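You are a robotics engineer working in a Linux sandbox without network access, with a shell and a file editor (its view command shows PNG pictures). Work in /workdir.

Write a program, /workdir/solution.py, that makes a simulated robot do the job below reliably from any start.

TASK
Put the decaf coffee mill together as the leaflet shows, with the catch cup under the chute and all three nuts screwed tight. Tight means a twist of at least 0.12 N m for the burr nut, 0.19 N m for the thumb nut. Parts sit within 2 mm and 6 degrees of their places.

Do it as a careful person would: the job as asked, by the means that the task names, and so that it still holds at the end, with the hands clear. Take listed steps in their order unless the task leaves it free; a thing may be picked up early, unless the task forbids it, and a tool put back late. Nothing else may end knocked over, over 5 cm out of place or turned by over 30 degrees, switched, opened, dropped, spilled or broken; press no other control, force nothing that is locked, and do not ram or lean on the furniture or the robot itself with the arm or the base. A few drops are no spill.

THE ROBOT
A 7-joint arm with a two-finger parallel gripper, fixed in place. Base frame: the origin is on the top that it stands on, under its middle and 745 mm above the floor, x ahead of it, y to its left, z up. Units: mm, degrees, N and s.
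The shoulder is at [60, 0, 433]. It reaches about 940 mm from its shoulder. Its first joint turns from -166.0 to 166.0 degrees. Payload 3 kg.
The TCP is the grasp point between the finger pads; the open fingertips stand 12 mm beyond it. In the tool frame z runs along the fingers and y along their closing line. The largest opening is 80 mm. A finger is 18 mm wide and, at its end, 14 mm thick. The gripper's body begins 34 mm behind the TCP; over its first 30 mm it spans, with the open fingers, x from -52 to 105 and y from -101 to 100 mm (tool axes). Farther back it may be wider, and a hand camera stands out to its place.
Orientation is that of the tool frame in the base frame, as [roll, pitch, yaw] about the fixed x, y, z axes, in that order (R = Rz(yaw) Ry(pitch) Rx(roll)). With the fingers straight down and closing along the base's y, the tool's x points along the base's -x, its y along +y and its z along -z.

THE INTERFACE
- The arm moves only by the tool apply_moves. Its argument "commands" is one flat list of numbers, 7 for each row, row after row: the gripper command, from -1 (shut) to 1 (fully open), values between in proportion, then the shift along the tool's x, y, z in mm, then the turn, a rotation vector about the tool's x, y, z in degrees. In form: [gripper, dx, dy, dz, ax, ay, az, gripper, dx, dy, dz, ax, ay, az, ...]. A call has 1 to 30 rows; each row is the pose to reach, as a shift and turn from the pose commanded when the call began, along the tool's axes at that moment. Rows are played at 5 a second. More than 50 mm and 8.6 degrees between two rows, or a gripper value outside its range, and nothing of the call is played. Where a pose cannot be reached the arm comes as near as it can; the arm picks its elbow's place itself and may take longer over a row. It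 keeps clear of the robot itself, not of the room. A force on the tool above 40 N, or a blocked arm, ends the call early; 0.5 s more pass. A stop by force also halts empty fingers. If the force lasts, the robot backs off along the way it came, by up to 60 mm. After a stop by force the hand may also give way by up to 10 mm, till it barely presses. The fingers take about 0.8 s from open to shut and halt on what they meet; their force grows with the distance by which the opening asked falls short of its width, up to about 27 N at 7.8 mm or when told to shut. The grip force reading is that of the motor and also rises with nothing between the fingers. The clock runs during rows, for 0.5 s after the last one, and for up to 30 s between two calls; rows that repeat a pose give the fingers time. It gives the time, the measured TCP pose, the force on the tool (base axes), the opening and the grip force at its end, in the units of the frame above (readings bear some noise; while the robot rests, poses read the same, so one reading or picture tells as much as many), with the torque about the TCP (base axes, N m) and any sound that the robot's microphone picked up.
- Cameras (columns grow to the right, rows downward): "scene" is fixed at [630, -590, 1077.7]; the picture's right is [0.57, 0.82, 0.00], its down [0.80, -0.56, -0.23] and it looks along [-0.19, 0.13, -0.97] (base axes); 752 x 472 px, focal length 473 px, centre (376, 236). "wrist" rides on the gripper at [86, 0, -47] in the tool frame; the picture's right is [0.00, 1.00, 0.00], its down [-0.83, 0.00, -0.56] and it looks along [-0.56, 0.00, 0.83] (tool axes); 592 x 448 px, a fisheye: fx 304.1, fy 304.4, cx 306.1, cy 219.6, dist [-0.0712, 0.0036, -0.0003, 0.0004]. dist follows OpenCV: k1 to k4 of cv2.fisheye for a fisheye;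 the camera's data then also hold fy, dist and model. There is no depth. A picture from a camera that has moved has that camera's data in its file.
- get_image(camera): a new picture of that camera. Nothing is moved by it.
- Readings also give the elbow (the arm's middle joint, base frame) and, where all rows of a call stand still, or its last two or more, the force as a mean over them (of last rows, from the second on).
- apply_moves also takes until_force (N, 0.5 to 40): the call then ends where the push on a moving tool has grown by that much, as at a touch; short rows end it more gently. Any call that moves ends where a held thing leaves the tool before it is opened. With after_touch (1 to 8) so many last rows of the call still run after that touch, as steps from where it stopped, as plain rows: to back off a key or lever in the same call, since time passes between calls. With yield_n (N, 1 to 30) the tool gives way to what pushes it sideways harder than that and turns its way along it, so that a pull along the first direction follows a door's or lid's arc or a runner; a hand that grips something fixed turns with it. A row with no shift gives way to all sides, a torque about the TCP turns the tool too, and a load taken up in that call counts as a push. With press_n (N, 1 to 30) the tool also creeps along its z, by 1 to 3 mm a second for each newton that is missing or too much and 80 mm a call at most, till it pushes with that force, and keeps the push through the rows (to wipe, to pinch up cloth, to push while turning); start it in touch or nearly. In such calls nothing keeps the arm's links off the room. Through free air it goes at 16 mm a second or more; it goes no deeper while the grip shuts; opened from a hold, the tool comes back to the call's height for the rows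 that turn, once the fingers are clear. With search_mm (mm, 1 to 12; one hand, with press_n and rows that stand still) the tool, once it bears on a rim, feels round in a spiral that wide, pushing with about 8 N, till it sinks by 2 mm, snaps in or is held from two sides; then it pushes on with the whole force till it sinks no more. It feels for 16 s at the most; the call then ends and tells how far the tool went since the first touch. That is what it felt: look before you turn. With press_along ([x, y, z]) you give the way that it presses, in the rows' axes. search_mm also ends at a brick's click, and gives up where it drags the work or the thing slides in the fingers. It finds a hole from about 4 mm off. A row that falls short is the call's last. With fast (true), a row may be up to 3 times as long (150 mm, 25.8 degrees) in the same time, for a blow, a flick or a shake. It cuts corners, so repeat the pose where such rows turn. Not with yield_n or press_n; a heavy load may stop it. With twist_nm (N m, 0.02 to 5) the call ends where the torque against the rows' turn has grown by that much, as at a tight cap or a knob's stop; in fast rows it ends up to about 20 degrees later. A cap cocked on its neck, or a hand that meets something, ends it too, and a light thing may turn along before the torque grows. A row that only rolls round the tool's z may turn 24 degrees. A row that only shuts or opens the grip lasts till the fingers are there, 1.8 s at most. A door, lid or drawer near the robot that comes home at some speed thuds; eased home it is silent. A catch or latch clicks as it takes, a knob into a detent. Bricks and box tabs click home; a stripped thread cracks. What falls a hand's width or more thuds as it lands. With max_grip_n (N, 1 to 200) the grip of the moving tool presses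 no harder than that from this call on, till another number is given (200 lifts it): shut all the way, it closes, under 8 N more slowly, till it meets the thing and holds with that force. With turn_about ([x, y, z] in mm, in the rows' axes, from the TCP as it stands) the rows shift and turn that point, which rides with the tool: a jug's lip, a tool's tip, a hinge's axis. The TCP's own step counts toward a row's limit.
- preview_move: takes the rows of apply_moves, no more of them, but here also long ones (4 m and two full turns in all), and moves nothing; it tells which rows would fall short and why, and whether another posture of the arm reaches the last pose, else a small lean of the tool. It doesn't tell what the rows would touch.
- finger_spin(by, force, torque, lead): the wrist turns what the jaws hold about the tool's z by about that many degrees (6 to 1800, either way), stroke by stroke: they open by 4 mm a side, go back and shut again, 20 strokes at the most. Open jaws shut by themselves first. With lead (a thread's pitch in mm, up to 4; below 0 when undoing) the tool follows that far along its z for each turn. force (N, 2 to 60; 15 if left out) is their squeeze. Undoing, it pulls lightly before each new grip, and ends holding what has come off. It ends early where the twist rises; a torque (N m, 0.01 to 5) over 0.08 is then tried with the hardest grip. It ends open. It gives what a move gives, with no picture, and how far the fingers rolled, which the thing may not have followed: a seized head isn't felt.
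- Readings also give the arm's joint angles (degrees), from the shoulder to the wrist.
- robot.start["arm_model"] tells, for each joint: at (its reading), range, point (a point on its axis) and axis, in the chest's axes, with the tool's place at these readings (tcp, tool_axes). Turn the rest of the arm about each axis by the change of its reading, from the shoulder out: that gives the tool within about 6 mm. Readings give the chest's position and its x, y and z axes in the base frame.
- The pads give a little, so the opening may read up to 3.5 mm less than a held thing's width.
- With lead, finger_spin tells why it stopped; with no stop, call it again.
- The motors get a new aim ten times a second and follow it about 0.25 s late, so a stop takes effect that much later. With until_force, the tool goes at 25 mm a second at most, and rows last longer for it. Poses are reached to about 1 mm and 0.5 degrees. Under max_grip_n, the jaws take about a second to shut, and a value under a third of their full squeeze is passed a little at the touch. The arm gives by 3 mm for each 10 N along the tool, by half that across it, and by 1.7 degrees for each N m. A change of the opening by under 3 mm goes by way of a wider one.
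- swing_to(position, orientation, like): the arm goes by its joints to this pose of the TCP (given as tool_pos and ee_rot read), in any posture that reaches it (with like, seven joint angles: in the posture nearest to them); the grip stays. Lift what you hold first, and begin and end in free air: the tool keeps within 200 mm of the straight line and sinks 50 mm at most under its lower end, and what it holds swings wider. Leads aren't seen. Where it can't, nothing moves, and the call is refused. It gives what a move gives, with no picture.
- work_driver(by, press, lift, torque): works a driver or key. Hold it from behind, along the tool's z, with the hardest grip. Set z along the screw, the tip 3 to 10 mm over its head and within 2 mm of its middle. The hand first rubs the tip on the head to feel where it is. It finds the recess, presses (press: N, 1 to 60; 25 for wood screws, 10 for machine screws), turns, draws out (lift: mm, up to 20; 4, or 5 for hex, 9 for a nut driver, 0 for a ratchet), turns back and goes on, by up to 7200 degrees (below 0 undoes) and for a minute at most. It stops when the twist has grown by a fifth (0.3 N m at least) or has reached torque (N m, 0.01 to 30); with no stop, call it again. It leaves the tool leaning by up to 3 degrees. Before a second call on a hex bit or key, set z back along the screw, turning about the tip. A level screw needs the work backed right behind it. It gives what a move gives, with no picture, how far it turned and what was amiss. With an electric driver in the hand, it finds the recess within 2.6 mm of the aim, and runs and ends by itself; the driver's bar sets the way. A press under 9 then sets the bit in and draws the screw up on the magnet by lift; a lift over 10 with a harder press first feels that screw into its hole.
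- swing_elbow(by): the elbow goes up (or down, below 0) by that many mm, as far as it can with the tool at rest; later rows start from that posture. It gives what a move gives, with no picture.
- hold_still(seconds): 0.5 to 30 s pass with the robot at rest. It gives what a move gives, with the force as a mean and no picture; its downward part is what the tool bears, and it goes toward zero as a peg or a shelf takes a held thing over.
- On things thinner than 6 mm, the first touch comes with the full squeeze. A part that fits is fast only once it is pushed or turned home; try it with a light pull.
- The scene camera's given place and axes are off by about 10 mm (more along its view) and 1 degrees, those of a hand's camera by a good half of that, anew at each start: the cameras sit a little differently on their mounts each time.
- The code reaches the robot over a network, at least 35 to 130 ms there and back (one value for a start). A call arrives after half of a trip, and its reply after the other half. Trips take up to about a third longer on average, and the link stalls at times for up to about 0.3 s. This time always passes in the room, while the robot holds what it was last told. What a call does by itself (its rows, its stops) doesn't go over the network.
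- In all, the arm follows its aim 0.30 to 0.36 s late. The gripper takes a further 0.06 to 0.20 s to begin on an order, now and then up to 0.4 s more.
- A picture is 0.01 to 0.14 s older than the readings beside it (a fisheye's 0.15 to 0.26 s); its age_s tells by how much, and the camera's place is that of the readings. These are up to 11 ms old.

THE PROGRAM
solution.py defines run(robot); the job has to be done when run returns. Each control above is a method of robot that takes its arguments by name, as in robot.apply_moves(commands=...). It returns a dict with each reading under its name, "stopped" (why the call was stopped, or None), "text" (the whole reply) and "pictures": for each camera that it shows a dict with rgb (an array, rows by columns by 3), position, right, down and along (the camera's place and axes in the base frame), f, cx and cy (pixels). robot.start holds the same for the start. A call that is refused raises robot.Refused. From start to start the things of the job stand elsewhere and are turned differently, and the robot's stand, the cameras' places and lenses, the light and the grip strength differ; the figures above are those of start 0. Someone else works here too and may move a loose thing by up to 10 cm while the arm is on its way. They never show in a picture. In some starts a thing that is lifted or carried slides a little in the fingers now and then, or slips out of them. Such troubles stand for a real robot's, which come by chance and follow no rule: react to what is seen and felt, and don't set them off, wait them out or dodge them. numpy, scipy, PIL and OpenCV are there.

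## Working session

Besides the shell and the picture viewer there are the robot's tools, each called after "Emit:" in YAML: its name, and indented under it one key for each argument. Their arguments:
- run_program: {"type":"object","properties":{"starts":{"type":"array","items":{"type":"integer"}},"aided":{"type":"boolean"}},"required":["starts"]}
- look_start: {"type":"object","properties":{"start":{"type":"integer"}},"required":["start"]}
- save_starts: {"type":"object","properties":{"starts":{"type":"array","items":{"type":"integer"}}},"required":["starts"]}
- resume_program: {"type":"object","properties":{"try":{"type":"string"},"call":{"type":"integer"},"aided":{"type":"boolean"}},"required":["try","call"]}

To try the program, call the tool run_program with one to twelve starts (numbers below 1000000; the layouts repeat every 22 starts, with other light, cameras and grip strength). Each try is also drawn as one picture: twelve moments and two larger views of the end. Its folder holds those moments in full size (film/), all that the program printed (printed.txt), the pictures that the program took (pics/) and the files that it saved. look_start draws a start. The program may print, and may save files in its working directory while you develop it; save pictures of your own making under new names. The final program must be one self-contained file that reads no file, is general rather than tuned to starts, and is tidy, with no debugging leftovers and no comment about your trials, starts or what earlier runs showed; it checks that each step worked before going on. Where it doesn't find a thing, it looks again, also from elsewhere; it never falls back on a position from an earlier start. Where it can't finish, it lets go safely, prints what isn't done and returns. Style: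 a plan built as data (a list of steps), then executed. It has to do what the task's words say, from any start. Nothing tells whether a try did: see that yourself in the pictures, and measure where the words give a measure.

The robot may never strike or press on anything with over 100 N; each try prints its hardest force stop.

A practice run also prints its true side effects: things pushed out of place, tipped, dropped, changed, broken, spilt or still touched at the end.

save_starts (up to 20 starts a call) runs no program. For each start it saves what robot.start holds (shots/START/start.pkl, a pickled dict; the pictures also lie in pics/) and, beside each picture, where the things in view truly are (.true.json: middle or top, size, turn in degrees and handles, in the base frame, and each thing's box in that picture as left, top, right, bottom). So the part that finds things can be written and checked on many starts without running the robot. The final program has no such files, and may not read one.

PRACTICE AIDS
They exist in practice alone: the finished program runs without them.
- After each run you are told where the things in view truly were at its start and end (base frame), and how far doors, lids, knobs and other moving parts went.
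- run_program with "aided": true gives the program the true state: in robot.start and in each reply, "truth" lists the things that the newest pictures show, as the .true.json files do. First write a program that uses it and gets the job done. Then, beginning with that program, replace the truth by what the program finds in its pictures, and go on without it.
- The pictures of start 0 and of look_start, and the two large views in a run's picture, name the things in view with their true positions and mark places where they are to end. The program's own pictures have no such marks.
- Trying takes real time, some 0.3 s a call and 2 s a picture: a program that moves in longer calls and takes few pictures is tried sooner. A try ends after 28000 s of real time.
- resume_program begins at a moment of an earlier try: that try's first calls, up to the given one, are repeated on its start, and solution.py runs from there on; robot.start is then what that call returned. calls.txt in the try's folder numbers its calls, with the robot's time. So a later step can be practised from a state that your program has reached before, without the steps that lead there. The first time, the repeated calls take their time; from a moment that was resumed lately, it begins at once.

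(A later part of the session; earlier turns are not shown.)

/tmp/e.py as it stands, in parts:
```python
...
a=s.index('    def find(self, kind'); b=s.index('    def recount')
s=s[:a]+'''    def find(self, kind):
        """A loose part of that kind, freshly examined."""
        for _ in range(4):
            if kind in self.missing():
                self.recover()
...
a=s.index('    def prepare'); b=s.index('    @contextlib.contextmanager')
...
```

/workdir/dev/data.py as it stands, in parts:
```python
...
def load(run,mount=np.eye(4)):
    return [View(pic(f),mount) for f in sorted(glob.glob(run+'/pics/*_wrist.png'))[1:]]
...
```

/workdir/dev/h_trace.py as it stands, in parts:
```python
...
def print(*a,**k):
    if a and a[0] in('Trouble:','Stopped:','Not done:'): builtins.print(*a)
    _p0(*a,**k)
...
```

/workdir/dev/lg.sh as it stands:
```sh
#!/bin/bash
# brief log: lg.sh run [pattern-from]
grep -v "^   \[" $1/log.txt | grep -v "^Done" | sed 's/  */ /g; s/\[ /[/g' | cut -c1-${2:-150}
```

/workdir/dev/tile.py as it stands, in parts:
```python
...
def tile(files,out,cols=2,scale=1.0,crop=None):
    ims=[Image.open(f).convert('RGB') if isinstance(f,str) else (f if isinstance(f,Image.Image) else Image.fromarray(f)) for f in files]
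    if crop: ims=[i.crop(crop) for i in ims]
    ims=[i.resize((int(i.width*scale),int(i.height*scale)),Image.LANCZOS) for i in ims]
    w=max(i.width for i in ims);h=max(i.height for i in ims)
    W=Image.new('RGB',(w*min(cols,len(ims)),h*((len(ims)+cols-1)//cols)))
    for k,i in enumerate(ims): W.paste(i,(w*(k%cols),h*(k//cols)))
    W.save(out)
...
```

```bash
cd /workdir && cat src/g_cell.py; cat dev/h_trace.py dev/h_prep.py
```

```text
# ---------------------------------------------------------------------------------------------
# The workplace: what stands where, and how to get about in it
# ---------------------------------------------------------------------------------------------

class Workplace:
    """Knows the bodies around the arm, and takes the hand and its camera safely among them."""

    MANNERS = (22, False), (11, False), (11, True), (6, True)        # the gap to keep, and whether to climb

    def __init__(self, robot):
        self.arm = Arm(robot)
        self.kinematics = Kinematics(robot.start)
        self.mount = np.eye(4)
        self.mill = self.board = None        # the board's frame is the mill's, as it stands at first
        self.room = Body([Hollow((-2000, -2000, 0), (2000, 2000, 2000))])
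        self.trunk = Body(ROBOT_TRUNK)
        self.fixed = [Body(ROBOT_PLATE)]
        self.unseen = 270
        self.loose, self.built = [], []
        self.load = None
        self.refused, self.tried = [], []
        self.random = np.random.default_rng(0)

    def obstacles(self, but=()):
        bodies = [self.room, self.trunk] + self.fixed + self.built + self.loose
        return [body for body in bodies if body not in but]

    def screens(self, but=()):
        return [body for body in [self.trunk] + self.fixed + self.built + self.loose if body not in but]

    def arm_gap(self, joints, obstacles=None):
        """The least gap round the links."""
        balls, radii = self.kinematics.balls(self.kinematics.links(joints)), self.kinematics.ball_radii
        outer = self.kinematics.ball_links >= 4
        gap = self.trunk.clearance(balls[:, outer].reshape(-1, 3), np.tile(radii[outer], len(balls)), 45) - 7
        obstacles = [body for body in obstacles or self.obstacles() if body is not self.trunk]
        return clearance(obstacles, np.eye(4), balls.reshape(-1, 3), np.tile(radii, len(balls)), gap)

    def travel_balls(self):
        points, radii = hand_balls(self.arm.opening, 10)
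        if self.load is not None:
            held = carry(self.load.frame, skin(self.load.solids, 10))
            points, radii = np.vstack([points, held]), np.r_[radii, np.ones(len(held))]
        return points, radii

    def swing_toll(self, start, end, balls, gap):
        """What a swing costs beyond its length: infinitely much if it is not free, and a good deal
        if it takes a load over the catch cup or toward the table's edge."""
        count = int(np.abs((end - start) * (1, 1, 0.6, 1, 0.5, 0.5, 0.25)).sum() / 1.5) + 3
        path = np.linspace(start, end, count)
        tools = self.kinematics.tools(path)
        places = tools[:, :3, 3]
        abroad = np.minimum(norm((places - places[0])[:, :2]), norm((places - places[-1])[:, :2])) > 40
        if (np.any(lowest(tools[abroad], balls[0]) < self.unseen) or self.arm_gap(path[1:]) <= 0
                or clearance(self.obstacles(), tools[1:], *balls, gap) < gap):
            return np.inf
        if self.load is None:
            return 0
        x, y, _ = into(self.board, places).T
        return 150 * np.any(np.hypot(x, y - CUP_Y)[abroad] < 55) + 4 * max(min(y[0], y[-1], -200) - y.min(), 0)

    def waypoints(self, joints):
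        """Postures over the given one, and nearer to the middle of the arm's reach."""
        tool = self.kinematics.tools(joints)[0]
        out = (tool[:3, 3] - self.kinematics.points[0]) * (1, 1, 0)
        upright = aligning(tool[:3, 2], -Z)[:3, :3] @ tool[:3, :3]
        leans = [tool[:3, :3]] + [upright] * int(angle_between(tool[:3, 2], -Z) > 10)
        heights = [tool[2, 3] + 40] + [z for z in (170, 230, 290, 370) if z > tool[2, 3] + 60]
        inward, reached = self.kinematics.solve([
            pose((*(tool[:3, 3] + share * (520 - norm(out)) * unit(out))[:2], z), axes)
            for z in heights for share in (0.2, 0.5, 1) for axes in leans])
        over, close = self.kinematics.refine(np.array([pose(up * Z) @ tool for up in (30, 70, 120, 180, 250)]), joints)
        raised = joints - [(aside, back, 0, bend, 0, 0, 0) for back in (8, 18, 30)
                           for aside, bend in ((0, 0), (0, 15), (back, 5), (-back, 5))]
        return np.vstack([inward[reached], over[close], raised[raised[:, 3] > 36]])

    def spare_gap(self, tool, balls, gap):
        """How much of the gap a swing can be asked to keep if it begins or ends at that pose."""
        return max(clearance(self.obstacles(), tool, *balls, gap + 4) - 4, -2)

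    def climb(self, joints, balls, gap):
        """Postures that lead from the given one up into free air, by short swings."""
        kinematics, chain = self.kinematics, [joints]
        for _ in range(14):
            kept = self.spare_gap(kinematics.tools(chain[-1]), balls, gap)
            trials = kinematics.in_range(chain[-1] + self.random.normal(0, np.linspace(2, 12, 200), (7, 200)).T)
            tools = kinematics.tools(trials)
            costs = 40 * kinematics.strain(trials) - np.minimum(lowest(tools, balls[0]), 320)
            chain += itertools.islice((trials[k] for k in np.argsort(costs)
                                       if self.spare_gap(tools[k], balls, gap) >= gap and self.arm_gap(trials[k]) > 5
                                       and self.swing_toll(chain[-1], trials[k], balls, kept) < np.inf), 1)
        return chain

    def route(self, goal, joints, gap, climbing):
        """The poses and postures of a short way to the goal that keeps the gap. A load goes low."""
        ends, balls = [self.arm.joints, joints], self.travel_balls()
        nodes = ends + [self.waypoints(posture) for posture in ends + [np.mean(ends, axis=0)]]
        nodes = np.vstack(nodes + [self.climb(posture, balls, gap) for posture in ends * climbing])
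        tools = np.array([self.arm.tool, goal, *self.kinematics.tools(nodes[2:])])
        gaps = [self.spare_gap(tool, balls, gap) for tool in tools]
        cost = 25 + norm((nodes[:, None] - nodes) * (1, 1, 1, 1, 0.6, 0.6, 0.4))
        if self.load is not None:
            _, y, z = into(self.board, tools[:, :3, 3]).T
            cost += z / 4 + 2 * np.maximum(-200 - y, 0)
        cost[:, [k for k in range(2, len(nodes)) if gaps[k] < 0.7 * gap or self.arm_gap(nodes[k]) < 5]] = np.inf
        for start, end in self.refused:
            cost[np.ix_(norm(nodes - start) < 10, norm(nodes - end) < 10)] = np.inf
        unknown = np.ones(cost.shape, bool)
        for impatience in range(600):
            total, before = dijkstra(cost + impatience * unknown, indices=0, return_predecessors=True)
            if np.isinf(total[1]):
                break
            way = [1]
            while way[0]:
                way.insert(0, before[way[0]])
            unchecked = [leg for leg in zip(way, way[1:]) if unknown[leg]]
            if not unchecked:
                return [(tools[k], nodes[k]) for k in way[1:]]
            a, b = unchecked[0]
            cost[a, b] += self.swing_toll(nodes[a], nodes[b], balls, min(gaps[a], gaps[b]))
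            unknown[a, b] = False
        return None

    def swing(self, goal, joints):
        """Goes straight by the joints, in stages that bow little and are short with a load. Tells
        whether the robot took them."""
        places = self.kinematics.tools(np.linspace(self.arm.joints, joints, 20))[:, :3, 3]
        bow = places - np.linspace(places[0], places[-1], 20)
        way = np.abs(joints - self.arm.joints) * (0.3, 1, 1, 1, 1, 2, 0.3)
        halts = max(np.sqrt(max(norm(bow).max() / 110, (places[[0, -1], 2].min() - places[:, 2].min()) / 10)),
                    way.max() / (120 if self.load is None else 25))
        path = np.linspace(self.arm.joints, joints, 2 + int(halts))
        for tool, posture in zip([*self.kinematics.tools(path)[1:-1], goal], path[1:]):
            try:
                self.arm.swing(tool, posture)
            except Trouble:
                self.glide(tool, posture)
            if self.arm.stopped:
                raise Trouble(self.arm.stopped.split(";")[0])
            if norm(offset(self.arm.tool, tool)) > 5:
                self.refused.append((self.arm.joints, joints))
                return False
        return True

    def glide(self, goal, joints):
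        """Goes by rows instead of a swing, if the way is short: the arm then places its elbow itself."""
        count = int(np.abs(joints - self.arm.joints).sum() / 6) + 2
        if count <= 30 and np.abs(joints - self.arm.joints)[:6].max() < 45:
            tools = self.kinematics.tools(np.linspace(self.arm.joints, joints, count))
            self.arm.follow([*tools[1:-1], goal], until_force=8)
        else:
            self.arm.rest(0.5)

    def rise_clear(self):
        """Lifts the hand straight up if it is close to something, and gains room that way."""
        balls, tools = self.travel_balls(), [pose(up * Z) @ self.arm.aim for up in range(0, 64, 8)]
        gaps = np.array([clearance(self.obstacles(), tool, *balls, 5) for tool in tools])
        if gaps.argmax() and gaps[:gaps.argmax()].min() > gaps[0] - 1.5:
            self.arm.line(tools[gaps.argmax()], 8, until_force=10)

    def travel(self, goal, joints):
        """Takes the tool to the goal, by another way where the robot refuses one."""
        self.rise_clear()
        for _ in range(8):
            route = first(self.route(goal, joints, *manner) for manner in self.MANNERS)
            if route is None:
                break
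            if all(self.swing(*stop) for stop in route):
                return
        self.tried += [joints] * 3
        raise Trouble("there is no free way for the arm")

    def failures(self, joints):
        """How much has been tried in vain with postures like these."""
        return sum(norm(joints - tried) < 30 for tried in self.tried)

    def view(self):
        view = View(self.arm.picture(), self.mount, self.arm.opening)
        self.arm.agree_with(view)
        return view

    def look_at(self, target, distance, earlier=(), slant=15, but=(), roll_apart=0):
        """A picture of the target from about that distance and slant, from another side than the
        earlier views."""
        options = list(itertools.product((1, 1.25, 1.6, 2.1), (0, 15, 30, 45), range(0, 360, 30), range(0, 360, 45)))
        far, lean, side, roll = np.array([o for o in options if o[1] or not o[2]], float).T
        back = np.sin(np.radians(lean))[:, None] * heading(side) + np.cos(np.radians(lean))[:, None] * Z
        right = unit(np.cross(heading(roll), back))
        cameras = np.tile(np.eye(4), (len(far), 1, 1))
        cameras[:, :3] = np.stack([right, np.cross(right, back), -back, target + distance * far[:, None] * back], 2)
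        tools = cameras @ inverse(HAND_CAMERA)
        balls = self.travel_balls()
        joints, reached = self.kinematics.solve(tools)
        reached &= lowest(tools, balls[0]) > self.unseen + 10
        cost = (4 * (far - 1) + np.abs(lean - slant) / 30 + (angle_between(tools[:, :3, 2], -Z) / 45) ** 2
                + self.kinematics.strain(joints) + norm(joints - self.arm.joints) / 200)
        for view in earlier:
            cost += 4 * np.maximum(1 - angle_between(back, view.eye - target) / 40, 0)
            if roll_apart:
                cost += 3 * np.maximum(1 - angle_between(right, view.frame[:3, 0]) / roll_apart, 0)
        tries = 0
        for k in sorted(np.flatnonzero(reached), key=cost.__getitem__):
            if (self.failures(joints[k]) > 2
                    or any(body.hides(cameras[k, :3, 3], target[None])[0] for body in self.screens(but))
                    or clearance(self.obstacles(), tools[k], *balls, 30) < 28 or self.arm_gap(joints[k]) < 15):
                continue
            try:
                self.travel(tools[k], joints[k])
                return self.view()
            except Trouble:
                tries += 1
                if tries == 4 or self.arm.stopped:
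                    break
        return None

    def look_round(self, target, distance, count, slant, but=(), roll_apart=0):
        """Pictures of the target from several sides."""
        views = []
        for _ in range(count):
            views += filter(None, [self.look_at(target, distance, views, slant, but, roll_apart)])
        return views

    def find_fixtures(self):
        """Finds the board with the mill and the leaflet, and how the hand camera sits."""
        overview = [View(picture) for picture in self.arm.robot.start["pictures"].values()]
        board = find_board(overview)
        for side in (0, 50, -50, 100, -100):
            if board is None:
                overview += filter(None, [self.look_at(500 * heading(side), 450), View(self.arm.picture("scene"))])
                board = find_board(overview)
        if board is None:
            raise Trouble("the parts board was not found")
        views = []
        for x in (-200, 0, 200):
            views += filter(None, [self.look_at(carry(board, (x, 0, 0)), 430, views[-1:], roll_apart=60)])
        board = find_board(overview + views)
        if board is None or not views:
            raise Trouble("the parts board could not be looked at")
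        self.mill, self.mount = calibrate(views, find_mill(views, board), self.mount)
        corners = np.vstack([into(self.mill, skin(ROBOT_PLATE, 500)), WORKSPACE])
        self.room = Body([Hollow(corners.min(axis=0), corners.max(axis=0))], self.mill)
        self.fixed += [Body(BOARD, self.mill), Body(PEGS + RESTS, self.mill), Body(MILL + SWITCH, self.mill)]
        for x in (-250, 50):
            views += filter(None, [self.look_at(carry(self.mill, (x, 170, 100)), 380, slant=25)])
        score, leaflet = find_leaflet(views, self.mill)
        behind = Body([Box((-520, 130, 0), (100, 400, 270))], self.mill)
        self.fixed.append(Body(LEAFLET_STAND, leaflet) if score > 0.3 else behind)
        self.unseen = 95
        close = self.look_round(carry(self.mill, (0, -10, 140)), 190, 4, 30, self.fixed, 90)
        self.mill, self.mount = calibrate(views + close, self.mill, self.mount)
        if edge_score(close, Body(MILL, self.mill))[0] < 0.3:
            raise Trouble("the mill was not found")
        self.board = self.mill
        self.fixed[1:4] = [Body(body.solids, self.mill) for body in self.fixed[1:4]]
        return views + close

    def follow_mill(self):
        """Finds the mill anew with all that is built on it, for it stands loose on the board."""
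        views = self.look_round(carry(self.mill, (0, -25, 100)), 240, 3, 35, self.screens(), 90)
        if not views:
            return
        screens = self.built + self.loose
        _, rough = best_standing(views, MILL, self.mill, around(24, 2), around(24, 2), around(12, 1.5), 2, 5, screens)
        fits = [level_fit(views, MILL, frame, screens, (5, 5, 5)) for frame in (self.mill, rough)]
        near, far = (edge_score(views, Body(MILL, frame), screens=screens)[0] for frame in fits)
        mill = fits[int(far > near + 0.05)]
        self.built = [Part(part.kind, mill @ inverse(self.mill) @ part.frame) for part in self.built]
        self.mill, self.fixed[3] = mill, Body(MILL + SWITCH, mill)

    def survey(self, aside=0):
        """Pictures of the whole board and the table round it."""
        stations = [(x, -190) for x in around(360, 180)] + [(x, 70) for x in (400, 270, 130, -130, -270, -400)]
        shift = aside * heading(self.random.uniform(0, 360))
        views = [self.look_at(carry(self.board, (x, y, 30)) + shift, 240, slant=10) for x, y in stations + [(0, 120)]]
        return list(filter(None, views))


class Finder:
    """Keeps track of the loose parts."""

    def __init__(self, workplace):
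        self.workplace = workplace
        self.table = None
        self.last_seen = None        # where the latest part was when it was lost sight of

    def take_stock(self):
        views = self.workplace.find_fixtures() + self.workplace.survey()
        self.table = find_table(views, self.workplace.board)
        self.search(views, self.workplace.board[:3, 3], 520)

    def missing(self):
        kinds = list(STOCK)
        for part in self.workplace.loose + self.workplace.built:
            kinds.remove(part.kind)
        return kinds

    def search(self, views, centre, half):
        """Looks for the missing parts round a place, and closely at whatever else stands there."""
        workplace, board, mill = self.workplace, self.workplace.board, self.workplace.mill
        if not views:
            return
        x, y, _ = into(board, centre)
        area = (x - half, max(y - half, into(board, self.table.frame[:3, 3])[1]), 6), (x + half, min(y + half, 300), 96)
        ground = [Body(BOARD + PEGS + RESTS, board), Body(MILL[:2], mill)]
        covered = [body for body in workplace.screens() if body.frame is not board and body.frame is not mill]
        places = raised_places(views, board, area, self.table, ground, covered + [Body(MILL[2:] + SWITCH, mill)])
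        spots = [Spot(place, views, workplace.screens()) for place in places[:3 * len(self.missing()) + 5]]
        workplace.loose += identify(spots, self.missing(), SURE)
        for spot in spots:
            if self.missing() and not any(covers(part, spot.place) for part in workplace.loose):
                close = Spot(spot.place, workplace.look_round(spot.place, 170, 3, 30), workplace.screens())
                workplace.loose += identify([close], self.missing(), LIKELY)

    def examine(self, part):
        """Looks closely at a loose part and returns it as it lies now, or None if it is gone."""
        workplace, kind = self.workplace, part.kind
        views = workplace.look_round(part.middle, 120 + kind.reach, 3, 35, [part])
        workplace.loose.remove(part)
        self.last_seen = part.middle
        spot = Spot(part.middle, views, workplace.screens())
        if not spot.views:
            return None
        tries = [spot.settled(part), spot.settled(spot.slid(part.turned(turn(X, 180)), 3, 1))]
        tries[0].score += 0.05
        for tier in range(3):
            if best_of(tries).score < SURE or not best_of(tries).rests_level():
                tries.append(spot.search(kind, likely_tilts(kind, tier), 16))
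        found = best_of(tries)
        if found.score < LIKELY:
            return None
        workplace.loose.insert(0, found)
        return found

    def find(self, kind):
        """A loose part of that kind, freshly examined."""
        for _ in range(4):
            if kind in self.missing():
                self.recover()
            part = first(part for part in self.workplace.loose if part.kind is kind)
            found = part and self.examine(part)
            if found:
                return found
        raise Trouble(f"the {kind.name} was not found")

    def recover(self):
        """Looks for the missing parts near where one was last seen, and then everywhere."""
        workplace = self.workplace
        if self.missing() and self.last_seen is not None:
            centre, self.last_seen = self.last_seen * (1, 1, 0) + 25 * Z, None
            self.search(workplace.look_round(centre, 250, 4, 25, workplace.screens()), centre, 150)
        if self.missing():
            self.recount()

    def recount(self):
        """Looks everywhere anew, and forgets the parts that are no longer where they were."""
        workplace = self.workplace
        views = workplace.survey(60)
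        views += workplace.look_round(carry(workplace.mill, (0, 0, 40)), 330, 4, 35, workplace.screens())
        for part in list(workplace.loose):
            spot = Spot(part.middle, views, workplace.screens([part]))
            if spot.views and spot.settled(part).score < LIKELY:
                workplace.loose.remove(part)
        self.search(views, workplace.board[:3, 3], 590)
_truth=[]
_pic=Arm.picture
_npic=[0]; _hands=[]
def _picture(self,camera='wrist'):
    self.call("hold_still", self.aim, seconds=0.5); r=self.robot.get_image(camera=camera)
    _truth[:]=r.get('truth') or []; _npic[0]+=1
    return r['pictures'][camera]
Arm.picture=_picture
def _c(p): return carry(p.frame,(p.kind.skin.min(0)+p.kind.skin.max(0))/2)
def _vs(p):
    if p is None: return 'None'
    o=f'{p.kind.name} {_c(p).round(1)} tilt {p.tilt:.1f} sc {p.score:.2f} pic{_npic[0]}'
    T=[t for t in _truth if t['name']==p.kind.name]
    if T:
        t=min(T,key=lambda t:norm(t['centre']-_c(p))); o+=f" TRUE d={(t['centre']-_c(p)).round(1)} tilt {t['tilt']}"
    return o
def _wrap(cls,name,after=None,before=None):
    f=getattr(cls,name)
    def g(self,*a,**k):
        b=before(self,*a) if before else None; t=time.process_time()
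        r=f(self,*a,**k)
        if after: print(f' {name} ({time.process_time()-t:.0f}s):',after(self,r,b,*a))
        return r
    setattr(cls,name,g)
def _lean(T): return int(round(90-angle_between(T[:3,0],Z)))
def _plan(s,r,b,*a):
    if r is None: return None
    h,p,q=r[-3:]; return f'hold lean {h.lean} at {h.tool[:3,3]} c{h.cost:.1f} pick lean {_lean(p.way[0])} c{p.cost:.1f} o{p.opening} put lean {_lean(q.way[0])} c{q.cost:.1f}'
def _inhand(s,r,b):
    l=s.workplace.load; p=Part(l.kind,s.arm.tool@l.frame).rated([r])
    _hands.append(dict(pic=_npic[0],kind=STOCK.index(l.kind),before=b.frame,after=l.frame,tool=s.arm.tool,mount=s.workplace.mount,opening=s.arm.opening,truth=[t for t in _truth if t['name']==l.kind.name])); pickle.dump(_hands,open('hands.pkl','wb'))
    return f'moved {(l.middle-b.middle).round(1)} turned {offset(pose(axes=b.frame[:3,:3].T),pose(axes=l.frame[:3,:3].T))[3:].round(1)} '+_vs(p)
_wrap(Finder,'examine',lambda s,r,b,p:_vs(r))
_wrap(Finder,'search',lambda s,r,b,*a:[f"{p.kind.name[:7]} {p.score:.2f} {p.tilt:.0f}" for p in s.workplace.loose if p not in b]+['missing',[k.name for k in s.missing()]],lambda s,*a:list(s.workplace.loose))
_wrap(Planner,'direct',_plan); _wrap(Planner,'by_parking',_plan)
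_wrap(Assembler,'look_in_hand',_inhand,lambda s:s.workplace.load)
_wrap(Nook,'access',lambda s,r,b:r and f'{s.part.kind.name} lean {r[0].lean} gap {-r[1].cost:.1f} o {r[1].opening:.0f} n {len(r[1].way)}')
_wrap(Planner,'parking',lambda s,r,b:r and f'lean {_lean(r.way[0])} at {r.way[0][:3,3].round()} tilt {Part(s.part.kind,r.way[0]@r.held).tilt:.0f}')
_wrap(Assembler,'prepare',lambda s,r,b,*a:'')
_states=[]
def _begin(s,st):
    W=s.workplace; print('==',st.words,f'cpu {time.process_time():.0f}')
    _states.append(dict(t=s.arm.text.split()[1],mill=W.mill,mount=W.mount,leaflet=W.fixed[4].frame,table=s.finder.table.frame,loose=[(STOCK.index(p.kind),p.frame,p.score) for p in W.loose],n=len(W.built),joints=s.arm.joints,tool=s.arm.tool))
    pickle.dump(_states,open('states.pkl','wb'))
_wrap(Assembler,'carry_out',None,_begin)
_fit=Part.fitted
def _fitted(self,*a,**k):
    r=_fit(self,*a,**k)
    import sys
    if sys._getframe(1).f_code.co_name in('look_at_seat','last_look'): print('  ',sys._getframe(1).f_code.co_name,(r.middle-self.middle).round(1),'z',r.frame[2,3].round(1),_vs(r))
    return r
Part.fitted=_fitted
_p0=print
def print(*a,**k):
    if a and a[0] in('Trouble:','Stopped:','Not done:'): builtins.print(*a)
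    _p0(*a,**k)
_wrap(Workplace,'follow_mill',lambda s,r,b:f"{offset(b,s.mill)[[0,1,5]]} TRUE {[(t['centre'][:2],t['yaw']) for t in _truth if t['name']=='mill base']}",lambda s:s.mill)
def _nuts(s):
    T=s.arm.robot.get_image(camera='wrist').get('truth') or [] if NUTLOG else []
    return [t['yaw'] for t in T if 'nut' in t['name'] and norm((t['centre']-s.arm.tool[:3,3])[:2])<10]
NUTLOG=True
_wrap(Assembler,'stroke',lambda s,r,b,p,t:f'{t:.2f} {r} {_nuts(s) if r or t>0.5 else ""}')
_takes=[]
def _take(s,part,hold,pick):
    W=s.workplace
    _takes.append(dict(t=s.arm.text.split()[1],mill=W.mill,board=W.board,mount=W.mount,leaflet=W.fixed[4].frame,loose=[(STOCK.index(p.kind),p.frame,p.score) for p in W.loose],k=W.loose.index(part),n=len(W.built),way=pick.way,opening=pick.opening,joints=pick.joints,held=pick.held,pic=_npic[0]))
    pickle.dump(_takes,open('takes.pkl','wb'))
_wrap(Assembler,'take',None,_take)
def run(robot):
    a=Assembler(robot); a.ATTEMPTS=7; a.prepare(PLAN); _begin(a,PLAN[0])
```

```bash
cd /workdir && ls runs | grep -E "start(18|40|62|84|106|128)$"; dev/lg.sh runs/038_start84 200 | head -70
```

```text
009_start18
022_start40
024_start62
029_start128
038_start128
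038_start84
 search (83s): ['bridge 1.04 0', 'burr ch 1.03 0', 'catch c 1.06 19', 'ring bu 1.02 0', 'hopper 0.97 16', 'sweeper 1.03 0', 'thumb n 1.02 0', 'thumb n 1.01 0', 'cone bu 0.97 0', 'burr nu 0.96 0', 'spr
 examine (2s): spring [-99.3 265.3 7.3] tilt 90.0 sc 0.92 pic28 TRUE d=[-0.7 -0.3 -0.3] tilt 90
 by_parking (2s): None
 access (8s): None
 access (8s): spring lean -40 gap 7.3 o 27 n 7
 examine (2s): hopper [-150.8 348.9 28.3] tilt 76.0 sc 1.00 pic31 TRUE d=[-0.2 0.1 -0.3] tilt 76
 by_parking (1s): hold lean 40 at [-1.93 0. 65.8 ] c1.0 pick lean -36 c0.8 o76 put lean 40 c0.8
 last_look [-0.6 -0. -0. ] z 18.8 hopper [-151.3 348.9 28.3] tilt 76.0 sc 0.83 pic32 TRUE d=[0.3 0.1 -0.3] tilt 76
 look_in_hand (0s): moved [0. 0. 0.1] turned [-0. 0. -0.1] hopper [-150.8 348.9 72.8] tilt 76.0 sc 0.95 pic33 TRUE d=[0.8 0.1 -0.8] tilt 76
 parking (0s): lean 40 at [356. 397. 78.] tilt 0
 look_in_hand (0s): moved [0. -0. -0.] turned [-0. 0. 0.] hopper [355.4 395.8 95.9] tilt 0.3 sc 0.99 pic34 TRUE d=[-0.4 -0.8 -0.9] tilt 0
 examine (7s): thumb nut [254.2 144.2 7. ] tilt 0.0 sc 1.07 pic37 TRUE d=[-0.2 -0.2 -0. ] tilt 0
 by_parking (23s): None
 access (10s): thumb nut lean -5 gap 11.0 o 48 n 9
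 last_look [-0.1 0.2 0. ] z 0.0 thumb nut [254.1 144.5 7. ] tilt 0.0 sc 0.97 pic38 TRUE d=[-0.1 -0.5 -0. ] tilt 0
 look_in_hand (0s): moved [0. 0. 0.1] turned [0. 0. 0.] thumb nut [271.1 131.9 58.9] tilt 2.7 sc 0.96 pic39 TRUE d=[-0.1 0.1 -0.9] tilt 3
 parking (0s): lean -5 at [516. 375. 28.] tilt 0
 look_in_hand (0s): moved [0.2 0. 1.9] turned [-0. -0. -0.] thumb nut [515. 375.1 61.9] tilt 0.2 sc 0.90 pic40 TRUE d=[-0. -0.1 -0.9] tilt 1
 examine (3s): spring [-98.9 265.4 7.3] tilt 90.0 sc 0.91 pic43 TRUE d=[-1.1 -0.4 -0.3] tilt 90
 by_parking (2s): None
 access (8s): spring lean -40 gap 6.8 o 26 n 7
 last_look [0.3 -0. 0. ] z 7.4 spring [-98.5 265.3 7.3] tilt 90.0 sc 0.77 pic44 TRUE d=[-1.5 -0.3 -0.3] tilt 90
Trouble: the spring slipped out of the fingers
 follow_mill (4s): [-0.16 -0. 0.03] TRUE [([275.0, 276.0], -180.0)]
 search (8s): ['spring 0.82 90', 'missing', []]
 prepare (246s): 
== set the catch cup into its ring cpu 247
```

```bash
cd /workdir && ls runs/038_start84 runs/038_start84/pics | head -30; ls runs/038_start84/pics | tail -30; cat dev/tile.py; cat src/b_models.py; grep -n "last_look" -B6 -A14 runs/038_start84/log.txt | tail -30 | cut -c1-260
```

```text
runs/038_start84:
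calls.txt
film
film.png
hands.pkl
log.txt
pics
printed.txt
solution.py
states.pkl
takes.pkl

runs/038_start84/pics:
000_scene.json
000_scene.png
000_wrist.json
000_wrist.png
004_wrist.json
004_wrist.png
007_wrist.json
007_wrist.png
011_wrist.json
011_wrist.png
015_wrist.json
015_wrist.png
018_wrist.json
018_wrist.png
022_wrist.json
022_wrist.png
026_wrist.json
193_wrist.json
193_wrist.png
196_wrist.json
196_wrist.png
199_wrist.json
199_wrist.png
204_wrist.json
204_wrist.png
209_wrist.json
209_wrist.png
216_wrist.json
216_wrist.png
220_wrist.json
220_wrist.png
223_wrist.json
223_wrist.png
226_wrist.json
226_wrist.png
229_wrist.json
229_wrist.png
232_wrist.json
232_wrist.png
236_wrist.json
236_wrist.png
239_wrist.json
239_wrist.png
242_wrist.json
242_wrist.png
245_wrist.json
245_wrist.png
import sys
from PIL import Image
def tile(files,out,cols=2,scale=1.0,crop=None):
    ims=[Image.open(f).convert('RGB') if isinstance(f,str) else (f if isinstance(f,Image.Image) else Image.fromarray(f)) for f in files]
    if crop: ims=[i.crop(crop) for i in ims]
    ims=[i.resize((int(i.width*scale),int(i.height*scale)),Image.LANCZOS) for i in ims]
    w=max(i.width for i in ims);h=max(i.height for i in ims)
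    W=Image.new('RGB',(w*min(cols,len(ims)),h*((len(ims)+cols-1)//cols)))
    for k,i in enumerate(ims): W.paste(i,(w*(k%cols),h*(k//cols)))
    W.save(out)
if __name__=='__main__':
    tile(sys.argv[4:],sys.argv[1],int(sys.argv[2]),float(sys.argv[3]))


# ---------------------------------------------------------------------------------------------
# Models of the things
# ---------------------------------------------------------------------------------------------

# The mill's frame: the origin is on the table under the shaft, x runs along the board, and the
# cup stands toward -y.
BOARD_TOP, BASE_TOP, DECK_TOP, BOSS_TOP, SHAFT_TOP, POST_TOP = 12, 24, 120, 125, 176, 187
POST_X, CUP_Y = 44, -72
BOARD_MIDDLE, BOARD_HALF = np.array([0, -70, 0]), np.array([349.5, 149.5, 0])
WORKSPACE = [(-700, -600, 0), (650, 400, 2000)]        # beyond it and the robot's own plate, walls may stand


def stud(x, top):
    return Round([(0, DECK_TOP), (4, DECK_TOP), (3.9, top - 1.7), (2.9, top), (0, top)], (x, 0, 0))


BOARD = [Box(BOARD_MIDDLE - BOARD_HALF, BOARD_MIDDLE + BOARD_HALF + BOARD_TOP * Z)]
PEGS = [cylinder(radius, BOARD_TOP, top, (x, y, 0)) for x, y, radius, top in (
    (-125, 0, 3.5, 19), (-125, -70, 3.5, 24), (-125, -140, 3.5, 19), (125, -75, 3.5, 27),
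    (185, -75, 3.5, 27), (125, -145, 3.5, 19), (185, -145, 3.5, 19), (285, 10, 12.5, 20))]
RESTS = [Box((x - 4, -15, BOARD_TOP), (x + 4, 35, 24)) for x in (135, 195)]
MILL = [
    Box((-59.7, -111.5, BOARD_TOP), (59.7, 49.7, BASE_TOP)),
    tube(27, 30.6, BASE_TOP, 27.2, (0, CUP_Y, 0)),
    cylinder(37.9, BASE_TOP, 112.5),
    Box((-57.4, -35.5, 112.5), (57.4, 35.5, DECK_TOP - 0.6)),
    cylinder(22.7, DECK_TOP, BOSS_TOP - 0.3),
    stud(0, SHAFT_TOP), stud(-POST_X, POST_TOP), stud(POST_X, POST_TOP),
    Box((11, -35.7, DECK_TOP), (16, -30.7, 129)), Box((-16, -35.7, DECK_TOP), (-11, -30.7, 129)),
]
SWITCH = [cylinder(7.5, 36, 42, frame=pose(73 * Z) @ turn(Y, 90))]
LEAFLET = [Box((-210, 0, 0), (210, 303, -3), pose((0, -96, 3)) @ turn(X, 60))]
LEAFLET_STAND = [Prism([(-99, 0), (100, 0), (56, 269)], 211)]
ROBOT_PLATE = [Box((-187, -130.5, 67.5), (147.5, 216, 102)), cylinder(105, 0, 67.5)]
ROBOT_MAST = Round([(0, 100), (45, 100), (45, 125), (25, 130), (25, 1200), (0, 1200)], (-158, 172, 0))
ROBOT_TRUNK = [Round([(0, 100), (73, 100), (62, 240), (62, 480), (0, 480)], (60, 0, 0)), ROBOT_MAST,
               Box((-100, -97, 100), (90, 97, 130))]

# In the tool's frame.
HAND_CAMERA = pose((86, 0, -46.6)) @ turn(Y, -34.23) @ turn(Z, 90)
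HAND_BODY = [
    Box((-18, -100, -34), (18, 100, -96)),
    *(Box((0, -99, 0), (18, 99, -58), turn(Z, side) @ pose(-39 * Z) @ turn(Y, -6.5)) for side in (0, 180)),
    Box((-29, -40, -72), (29, 40, -104)), Box((-12, -104, -70), (12, -40, -126)), Box((-52, -17, -46), (-24, 17, -84)),
    Box((-15, -14, -3), (15, 14, -29), HAND_CAMERA), Box((0, -6, -6), (66, 6, 6), pose((28, 0, -92)) @ turn(Y, -26)),
]


def fingers(opening):
    """Pad, crank and root of each finger."""
    solids = []
    for side in (turn(Z, 0), turn(Z, 180)):
        face = side @ pose((0, opening / 2, 0))
        solids += [Box((-9, 0, -6), (9, 14.5, 12), face),
                   Box((-10, -4, 0), (10, 3.5, -21), face @ pose((0, 12, -6)) @ turn(X, 31)),
                   Box((-10.5, 11, -22), (10.5, 26.5, -34), face)]
    return solids
85-   [359.2] swing p=[434.19 127.15 180.93] e=[-0.4 -0.5  0.5] tilt=24.9 w=24.3 F=[ 0.8  0.1 -0.7] Tz=0.01 dq=4 q=[  31   12   -5  147  136    5 -164]  
86-   [360.7] swing p=[484.59 170.25 175.03] e=[0.5 0.1 0. ] tilt=26.6 w=24.3 F=[ 0.2 -0.3  0.2] Tz=0.01 dq=2 q=[  30   17   -2  141  114    9 -166]  
87-   [362.1] swing p=[516.09 223.85 165.63] e=[-0.4  0.3  0.5] tilt=25.8 w=24.3 F=[-0.8  0.  -0.9] Tz=0.02 dq=3 q=[  31   23    0  135   91   13 -167]  
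88-   [363.6] swing p=[529.89 277.35 149.23] e=[-0.3 -0.  -0.3] tilt=22.3 w=24.3 F=[ 0.  -0.5 -1.1] Tz=-0.01 dq=1 q=[  34   28   -1  129   68   17 -167]  
89-   [365.0] swing p=[529.29 322.75 127.93] e=[-0.2 -0.4 -0.1] tilt=17.2 w=24.3 F=[ 0.2  0.3 -0.3] Tz=-0.05 dq=1 q=[  36   34   -1  122   47   22 -170]  
90-   [366.4] swing p=[521.99 356.15 101.63] e=[ 0.2  0.3 -0.2] tilt=9.9 w=24.3 F=[-1.  -0.1 -0.4] Tz=0.0 dq=2 q=[  40   40   -2  116   26   27 -172]  
91-   [368.0] swing p=[515.39 375.45  73.43] e=[-0.2 -0.   0. ] tilt=4.8 w=24.3 F=[-0.2 -0.1  0.1] Tz=0.02 dq=3 q=[  37   45    2  110   -2   30 -170]  
92- look_in_hand (0s): moved [0.2 0.  1.9] turned [-0. -0. -0.] thumb nut [515.  375.1  61.9] tilt 0.2 sc 0.90 pic40 TRUE d=[-0.  -0.1 -0.9] tilt 1
--
101-   [408.5] swing p=[-145.47  299.24  146.36] e=[ 0.2 -0.1 -0.2] tilt=25.8 w=34.2 F=[ 0.1  0.  -0.2] Tz=-0.02 dq=1 q=[ 98  19  22 145   1  42  77]  
102- examine (3s): spring [-98.9 265.4   7.3] tilt 90.0 sc 0.91 pic43 TRUE d=[-1.1 -0.4 -0.3] tilt 90
103- by_parking (2s): None
104- access (8s): spring lean -40 gap 6.8 o 26 n 7
105-   [422.0] apply p=[-145.14  299.59  146.13] e=[ 0.2 -0.1 -0.3] tilt=25.8 w=25.5 F=[ 0.3 -0.4 -0.6] Tz=-0.01 {'max_grip_n': 200} 
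106-   [425.2] swing p=[-137.24  286.59   44.43] e=[0.2 0.1 0.5] tilt=52.4 w=25.5 F=[0.3 0.  0.2] Tz=0.01 dq=3 q=[125  46   2 120  -7  66  -3]  
107:   last_look [ 0.3 -0.   0. ] z 7.4 spring [-98.5 265.3   7.3] tilt 90.0 sc 0.77 pic44 TRUE d=[-1.5 -0.3 -0.3] tilt 90
108-   [429.0] apply p=[-117.11  267.15   17.13] e=[0.4 0.6 0.3] tilt=49.6 w=25.5 F=[-0.3  0.8  2.2] Tz=0.03 {'until_force': 5} 
109-   [430.5] apply p=[-120.91  269.35   18.93] e=[-3.4  2.8  2.1] tilt=49.2 w=15.7 F=[-7.4  4.8  4.9] Tz=0.11 {'max_grip_n': 26} 
110-   [431.9] apply p=[-122.51  271.25   20.23] e=[ 14.6 -15.2 -23.7] tilt=50.1 w=2.2 F=[ 0.4 -0.7  0.9] Tz=0.01 {'until_force': 14} stopped in row 4: the held thing left the tool; the commanded pose is now the measured one
111-Trouble: the spring slipped out of the fingers
112-   [440.0] swing p=[-144.17  302.52  170.11] e=[0.2 0.3 0.1] tilt=50.0 w=0.0 F=[ 0.2 -0.1  0.4] Tz=0.01 dq=2 q=[110  28  18 126 -16  78   1]  
113-   [442.5] swing p=[249.63 313.62 251.61] e=[ 0.1 -0.3  0.4] tilt=18.0 w=0.0 F=[-0.3  0.1 -0.4] Tz=0.01 dq=6 q=[ 64  -3  -6 150  -1  51  61]  
114-   [447.8] swing p=[319.36 244.58 251.8 ] e=[0.3 0.2 0.5] tilt=18.0 w=0.0 F=[ 0.2 -0.2  0.3] Tz=-0.04 dq=3 q=[ 45  -4  -3 152   5  50 -53]  
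115-   [452.8] swing p=[283.78 310.71 253.9 ] e=[ 0.2 -0.3 -0.1] tilt=9.9 w=0.0 F=[-0.1 -0.3  0.1] Tz=0.01 dq=1 q=[  54   -9    0  161  -22   25 -152]  
116- follow_mill (4s): [-0.16 -0.    0.03] TRUE [([275.0, 276.0], -180.0)]
117-   [458.7] swing p=[-122.55  354.47  172.11] e=[-0.2 -0.2  0. ] tilt=10.9 w=0.0 F=[-0.5 -0.7  0.3] Tz=0.01 dq=4 q=[  98   12   17  149    2   29 -157]  
118-   [464.1] swing p=[-66.21 304.84 180.79] e=[ 0.1 -0.2 -0.1] tilt=25.7 w=0.0 F=[ 0.1  0.2 -1.1] Tz=0.0 dq=9 q=[ 99   7   9 153  17  44 -44]  
119-   [468.6] swing p=[-164.48  316.52  182.36] e=[ 0.1  0.5 -0.2] tilt=36.9 w=0.0 F=[ 0.5  0.4 -0.1] Tz=0.0 dq=2 q=[116  20   7 132   5  64  33]  
120-   [472.7] swing p=[-219.04  307.97  159.36] e=[0.3 0.2 0.7] tilt=35.6 w=0.0 F=[ 0.4 -0.1  0. ] Tz=-0.01 dq=1 q=[109  28  22 126  -8  64  94]  
121-   [481.0] swing p=[-86.44 304.62 134.92] e=[-0.1  0.1  0.4] tilt=32.9 w=0.0 F=[0.1 0.1 0.5] Tz=0.02 dq=3 q=[102  17   5 150  41  40  74]  
```

```bash
cd /workdir && python3 - <<'E'
import glob,sys
sys.path.insert(0,'dev')
from tile import tile
f=sorted(glob.glob('runs/038_start84/pics/*_wrist.png'))
print(len(f))
tile([f[42],f[43],f[44],f[48]],'v/a.png',2,1.2)
import pickle,numpy as np
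np.set_printoptions(precision=2,suppress=True)
for r in ('038_start84','038_start128'):
  for t in pickle.load(open(f'runs/{r}/takes.pkl','rb')):
    print(r,t['t'],t['loose'][t['k']][0],t['opening']);print(t['way'][0][:3])
E
cat dev/data.py | head -60
```

```text
56
038_start84 203.6 11 76
[[  -0.81    0.06    0.59 -175.81]
 [   0.05    1.     -0.04  350.47]
 [  -0.59    0.     -0.81   36.59]]
038_start84 302.2 9 47.74307959699832
[[ -0.27  -0.96   0.02 262.37]
 [ -0.96   0.27   0.1  141.56]
 [ -0.1    0.    -1.    16.98]]
038_start84 409.6 6 25.572681697643244
[[   0.49   -0.64    0.59 -117.83]
 [  -0.42   -0.77   -0.48  266.57]
 [   0.76   -0.01   -0.65   16.86]]
038_start128 187.6 11 76
[[  -0.8     0.06    0.59 -175.95]
 [   0.05    1.     -0.04  349.74]
 [  -0.59    0.     -0.8    35.77]]
038_start128 288.3 9 48.04241470259587
[[ -0.29  -0.96   0.02 262.43]
 [ -0.95   0.29   0.11 140.9 ]
 [ -0.11   0.01  -0.99  16.79]]
038_start128 400.1 6 20.622471222707908
[[   0.49   -0.66    0.57 -119.97]
 [  -0.43   -0.75   -0.5   264.63]
 [   0.76   -0.     -0.65   16.83]]
038_start128 497.8 6 25.426271209335074
[[   0.48   -0.67    0.57 -116.53]
 [  -0.44   -0.74   -0.51  265.01]
 [   0.76   -0.01   -0.65   16.86]]
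import os; os.environ["OMP_NUM_THREADS"]=os.environ["OPENBLAS_NUM_THREADS"]="1"
import sys; sys.path.insert(0,'/workdir/dev')
from mill import *
import pickle,time,json,glob,os
from PIL import Image
from tile import tile
np.set_printoptions(precision=2,suppress=True,linewidth=170)
def pic(f):
    p=json.load(open(f[:-4]+'.json')); p['rgb']=np.array(Image.open(f).convert('RGB')); return p
def load(run,mount=np.eye(4)):
    return [View(pic(f),mount) for f in sorted(glob.glob(run+'/pics/*_wrist.png'))[1:]]
def truth(s):
    T={}
    for f in glob.glob(f'/workdir/shots/{s%22}/pics/*.true.json'):
        for t in json.load(open(f))['things']: T[(t['name'],tuple(t['centre']))]=t
    return list(T.values())
MILLS={0:(276,-375,90),10:(460,1,135)}
def tmill(s):
    m=[(*t['centre'][:2],t['yaw']) for t in truth(s) if t['name']=='mill base'] or [MILLS[s%22]]
    return pose((*m[0][:2],0))@turn(Z,m[0][2])@pose((0,31,0))
def over(v,bodies,centre=None,half=60,out=300,gain=1.0,spacing=3,label=''):
    c=v.project(bodies[0].middle if centre is None else centre); sc=out/(2*half)
    A=np.array([[sc,0,(half-c[0])*sc],[0,sc,(half-c[1])*sc]])
    im=cv2.warpAffine(v.rgb,A,(out,out),flags=cv2.INTER_CUBIC); im=(255*(im/255.)**(1/gain)).astype(np.uint8)
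    for b,col in zip(bodies,[(0,255,0),(255,0,255),(255,255,0),(0,255,255)]*9):
        for q in v.trace(b,spacing)[1]@A[:,:2].T+A[:,2]: cv2.circle(im,(int(round(q[0])),int(round(q[1]))),1 if out>250 else 0,col,-1)
    cv2.putText(im,label,(3,13),0,0.42,(255,255,0),1)
    return im
RUNS={int(r.split('start')[1]):r for r in sorted(glob.glob('/workdir/runs/00[789]_*')+glob.glob('/workdir/runs/011_*')) if os.path.exists(r+'/survey.pkl')}
def scene(s):
    r=RUNS[s]; d=pickle.load(open(r+'/survey.pkl','rb')); M=d['mill']
    fixed=[Body(ROBOT_TRUNK),Body(ROBOT_PLATE),Body(BOARD,M),Body(PEGS+RESTS,M),Body(MILL+SWITCH,M),Body(LEAFLET_STAND,d['leaflet'])]
    return load(r,d['mount']),M,fixed
def table_body(vs,M):
    sc,e=best_standing(vs,[Box((-500,0,-1),(500,1,0))],M@pose((0,-300,0)),[0],around(70,1),[0],1,8)
    return Body([Box((-900,0,-30),(900,800,0))],e),sc
def true_parts(s):
    import re
    return [t for t in truth(s) if t['name'] in [k.name for k in STOCK]]
def centre(p): return carry(p.frame,(p.kind.skin.min(0)+p.kind.skin.max(0))/2)
def places(vs,M,fixed):
    tb=find_table(vs,M); ey=into(M,tb.frame[:3,3])[1]
    return raised_places(vs,M,((-500,ey,6),(500,260,96)),tb,[Body(BOARD+PEGS+RESTS+MILL[:2],M)],[fixed[0],fixed[1],fixed[5],Body(MILL[2:]+SWITCH,M)])
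class Fake:
    def __init__(s,k): s.start=pickle.load(open(f'/workdir/shots/{k}/start.pkl','rb'))
def room(M):
    c=np.vstack([into(M,skin(ROBOT_PLATE,500)),WORKSPACE]); return Body([Hollow(c.min(0),c.max(0))],M)
def world(s):
    d=pickle.load(open(RUNS[s]+'/survey.pkl','rb')); M=d['mill']; W=Workplace(Fake(s)); W.mill=M; W.unseen=95; W.room=room(M)
    W.fixed+=[Body(BOARD,M),Body(PEGS+RESTS,M),Body(MILL+SWITCH,M),Body(LEAFLET_STAND,d['leaflet'])]
    W.loose=[Part(STOCK[x[1]],x[2]) for x in pickle.load(open('/workdir/v/gt.pkl','rb')) if x[0]==s]
    return W
def rpics(run): return sorted(glob.glob(run+'/pics/*_wrist.png'))
def rworld(run,k=0):
    d=pickle.load(open(run+'/states.pkl','rb'))[k]; M=d['mill']; s=int(run.split('start')[1])
    W=Workplace(Fake(s%22)); W.mill=M; W.unseen=95; W.room=room(M); W.mount=d['mount']
    W.fixed+=[Body(BOARD,M),Body(PEGS+RESTS,M),Body(MILL+SWITCH,M),Body(LEAFLET_STAND,d['leaflet'])]
    W.loose=[Part(STOCK[i],f,sc) for i,f,sc in d['loose']]
    W.built=[Part(st.kind,M@pose(st.seat)) for st in PLAN[:d['n']]]
    W.arm.joints,W.arm.tool=d['joints'],d['tool']
```

View /workdir/v/a.png

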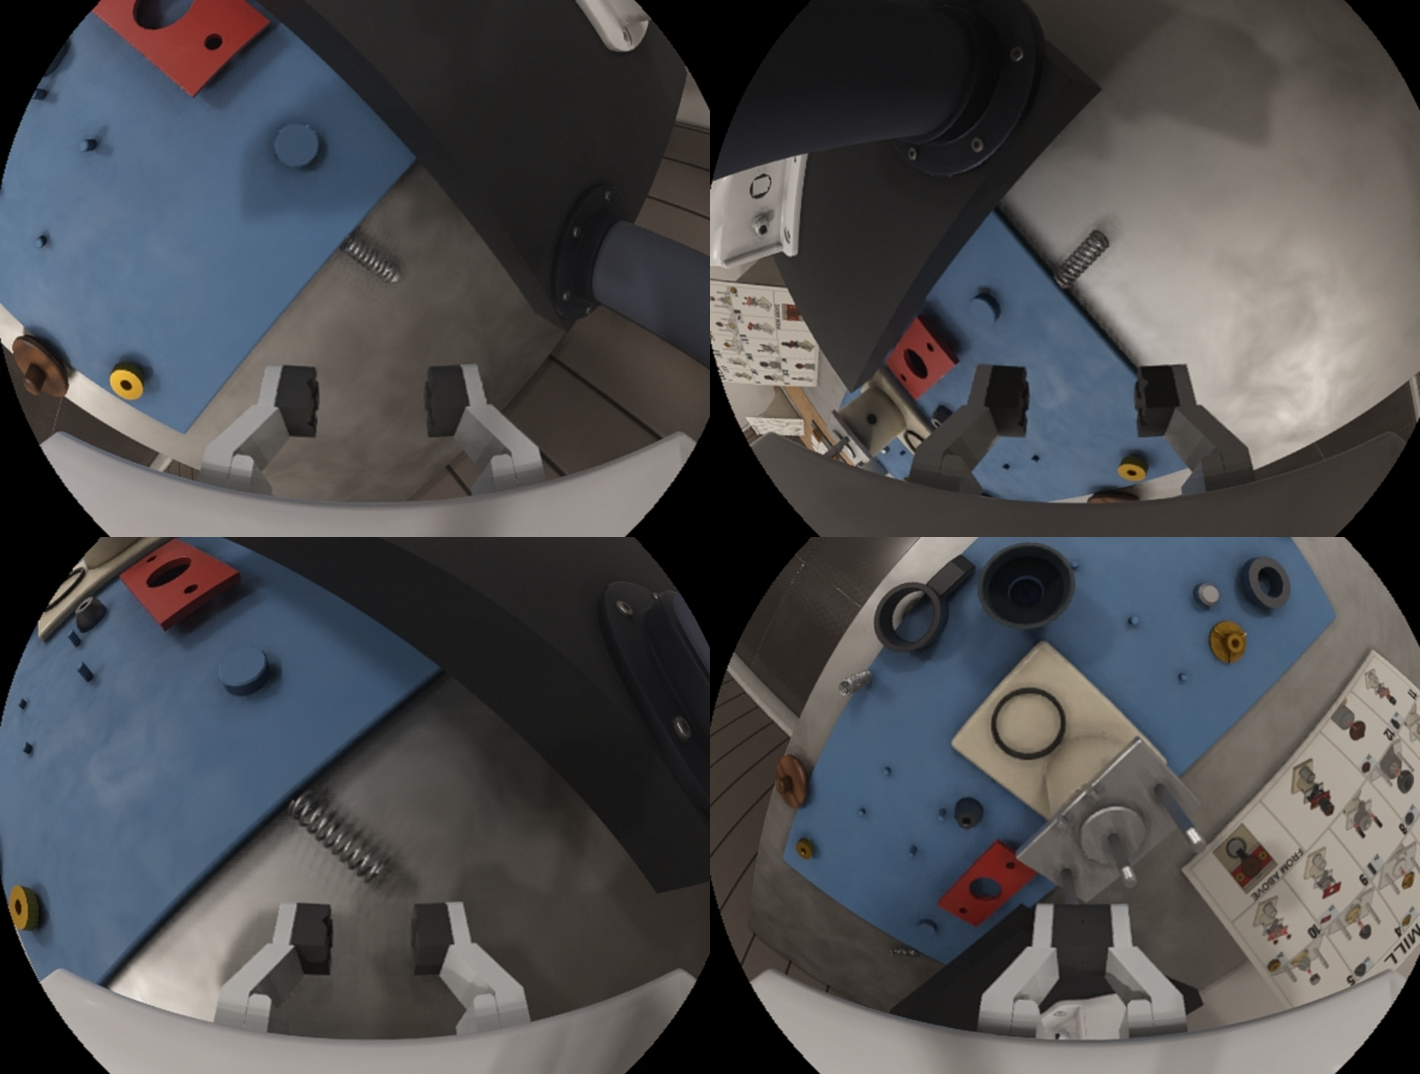

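```bash
cd /workdir && cat runs/029_start124/printed.txt | uniq -c; wc -l runs/029_start124/calls.txt; sed -n 1,5p runs/029_start124/calls.txt | cut -c1-200; ls runs/029_start124/pics/*_wrist.png | wc -l; cat runs/029_start124/pics/004_wrist.json; ls dev/h_*; cat dev/h_known.py
```

```text
      1 Done: set the catch cup into its ring
      1 Done: slide the sweeper wheel onto the shaft
      1 Done: slide the cone burr onto the shaft
      1 Trouble: the hand met something on its way to the burr nut
      1 Done: screw the burr nut onto the shaft
      1 Done: set the burr chamber on, its chute over the cup
      1 Done: set the ring burr into the chamber
      1 Done: slide a spring onto the left post
      1 Trouble: the held thing left the tool
      7 Trouble: the fingers missed the spring
      1 Done: slide a spring onto the right post
      1 Done: slide the bridge plate onto both posts
      1 Trouble: the thumb nut slipped out of the fingers
      1 Trouble: the held thing left the tool
      1 Trouble: the thumb nut slipped out of the fingers
      4 Trouble: the fingers missed the thumb nut
      1 Done: screw a thumb nut onto the left post
      3 Trouble: the hand met something on its way to the thumb nut
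      1 Trouble: the fingers missed the thumb nut
      2 Trouble: the hand met something on its way to the thumb nut
      1 Trouble: the thumb nut can't be taken
      2 Trouble: the hand met something on its way to the thumb nut
      4 Trouble: the thumb nut can't be taken
      1 Trouble: the fingers missed the thumb nut
      1 Stopped: the thumb nut could not be put on
      1 Not done: screw a thumb nut onto the right post
      1 Not done: set the hopper into the bridge plate
      1 Not done: put the lid on the hopper
2125 runs/029_start124/calls.txt
1 4.0 s swing_to
2 5.0 s hold_still
3 5.1 s get_image
4 8.4 s swing_to
5 9.5 s hold_still
534
{"position": [156.4, -619.7, 407.1], "right": [-0.0007, 1.0, 0.003], "down": [0.9659, -0.0, 0.2587], "along": [0.2587, 0.0031, -0.9659], "f": 304.1, "cx": 306.1, "cy": 219.6, "fy": 304.4, "dist": [-0.0712, 0.0036, -0.0003, 0.0004], "model": "fisheye", "age_s": 0.223}dev/h_known.py
dev/h_log.py
dev/h_low.py
dev/h_prep.py
dev/h_quick.py
dev/h_survey.py
dev/h_trace.py
dev/h_x1.py
dev/h_x2.py
dev/h_x3.py
import os,glob
def known(robot):
    s=int(os.getcwd().split('start')[1].split('_')[0])
    r=[r for r in sorted(glob.glob(f'/workdir/runs/0[01]*_start{s}')) if os.path.exists(r+'/survey.pkl')][-1]
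    d=pickle.load(open(r+'/survey.pkl','rb')); M=d['mill']; W=Workplace(robot); W.mill=M; W.mount=d['mount']; W.unseen=95
    W.fixed+=[Body(BOARD,M),Body(PEGS+RESTS,M),Body(MILL+SWITCH,M),Body(LEAFLET_STAND,d['leaflet'])]
    W.loose=[Part(STOCK[x[1]],x[2],1.0) for x in pickle.load(open('/workdir/v/gt.pkl','rb')) if x[0]==s]
    return W
```

```bash
cd /workdir && python3 - <<'E'
import glob,sys,os
sys.path.insert(0,'dev')
from tile import tile
from PIL import Image,ImageDraw
r='runs/029_start124'
c=[l.split()[-1] for l in open(r+'/calls.txt')]
# last looks: get_image followed by 4+ apply_moves
ks=[k+1 for k in range(len(c)-5) if c[k]=='get_image' and all(x=='apply_moves' for x in c[k+1:k+5]) and c[k+5]=='hold_still' and c[k+6]=='hold_still']
print(ks)
ims=[]
for k in ks:
    f=f'{r}/pics/{k+1:03d}_wrist.png'
    if not os.path.exists(f): f=f'{r}/pics/{k:03d}_wrist.png'
    if not os.path.exists(f): print('no',k); continue
    im=Image.open(f).convert('RGB').crop((156,130,456,400)); ImageDraw.Draw(im).text((3,3),str(k),fill='yellow'); ims.append(im)
tile(ims,'v/a.png',5,1.0)
E
```

```text
[387, 410, 432, 455, 477, 501, 524, 1218, 1389, 1540, 1689, 1948, 2112]
no 387
no 410
no 432
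no 1218
no 2112
```

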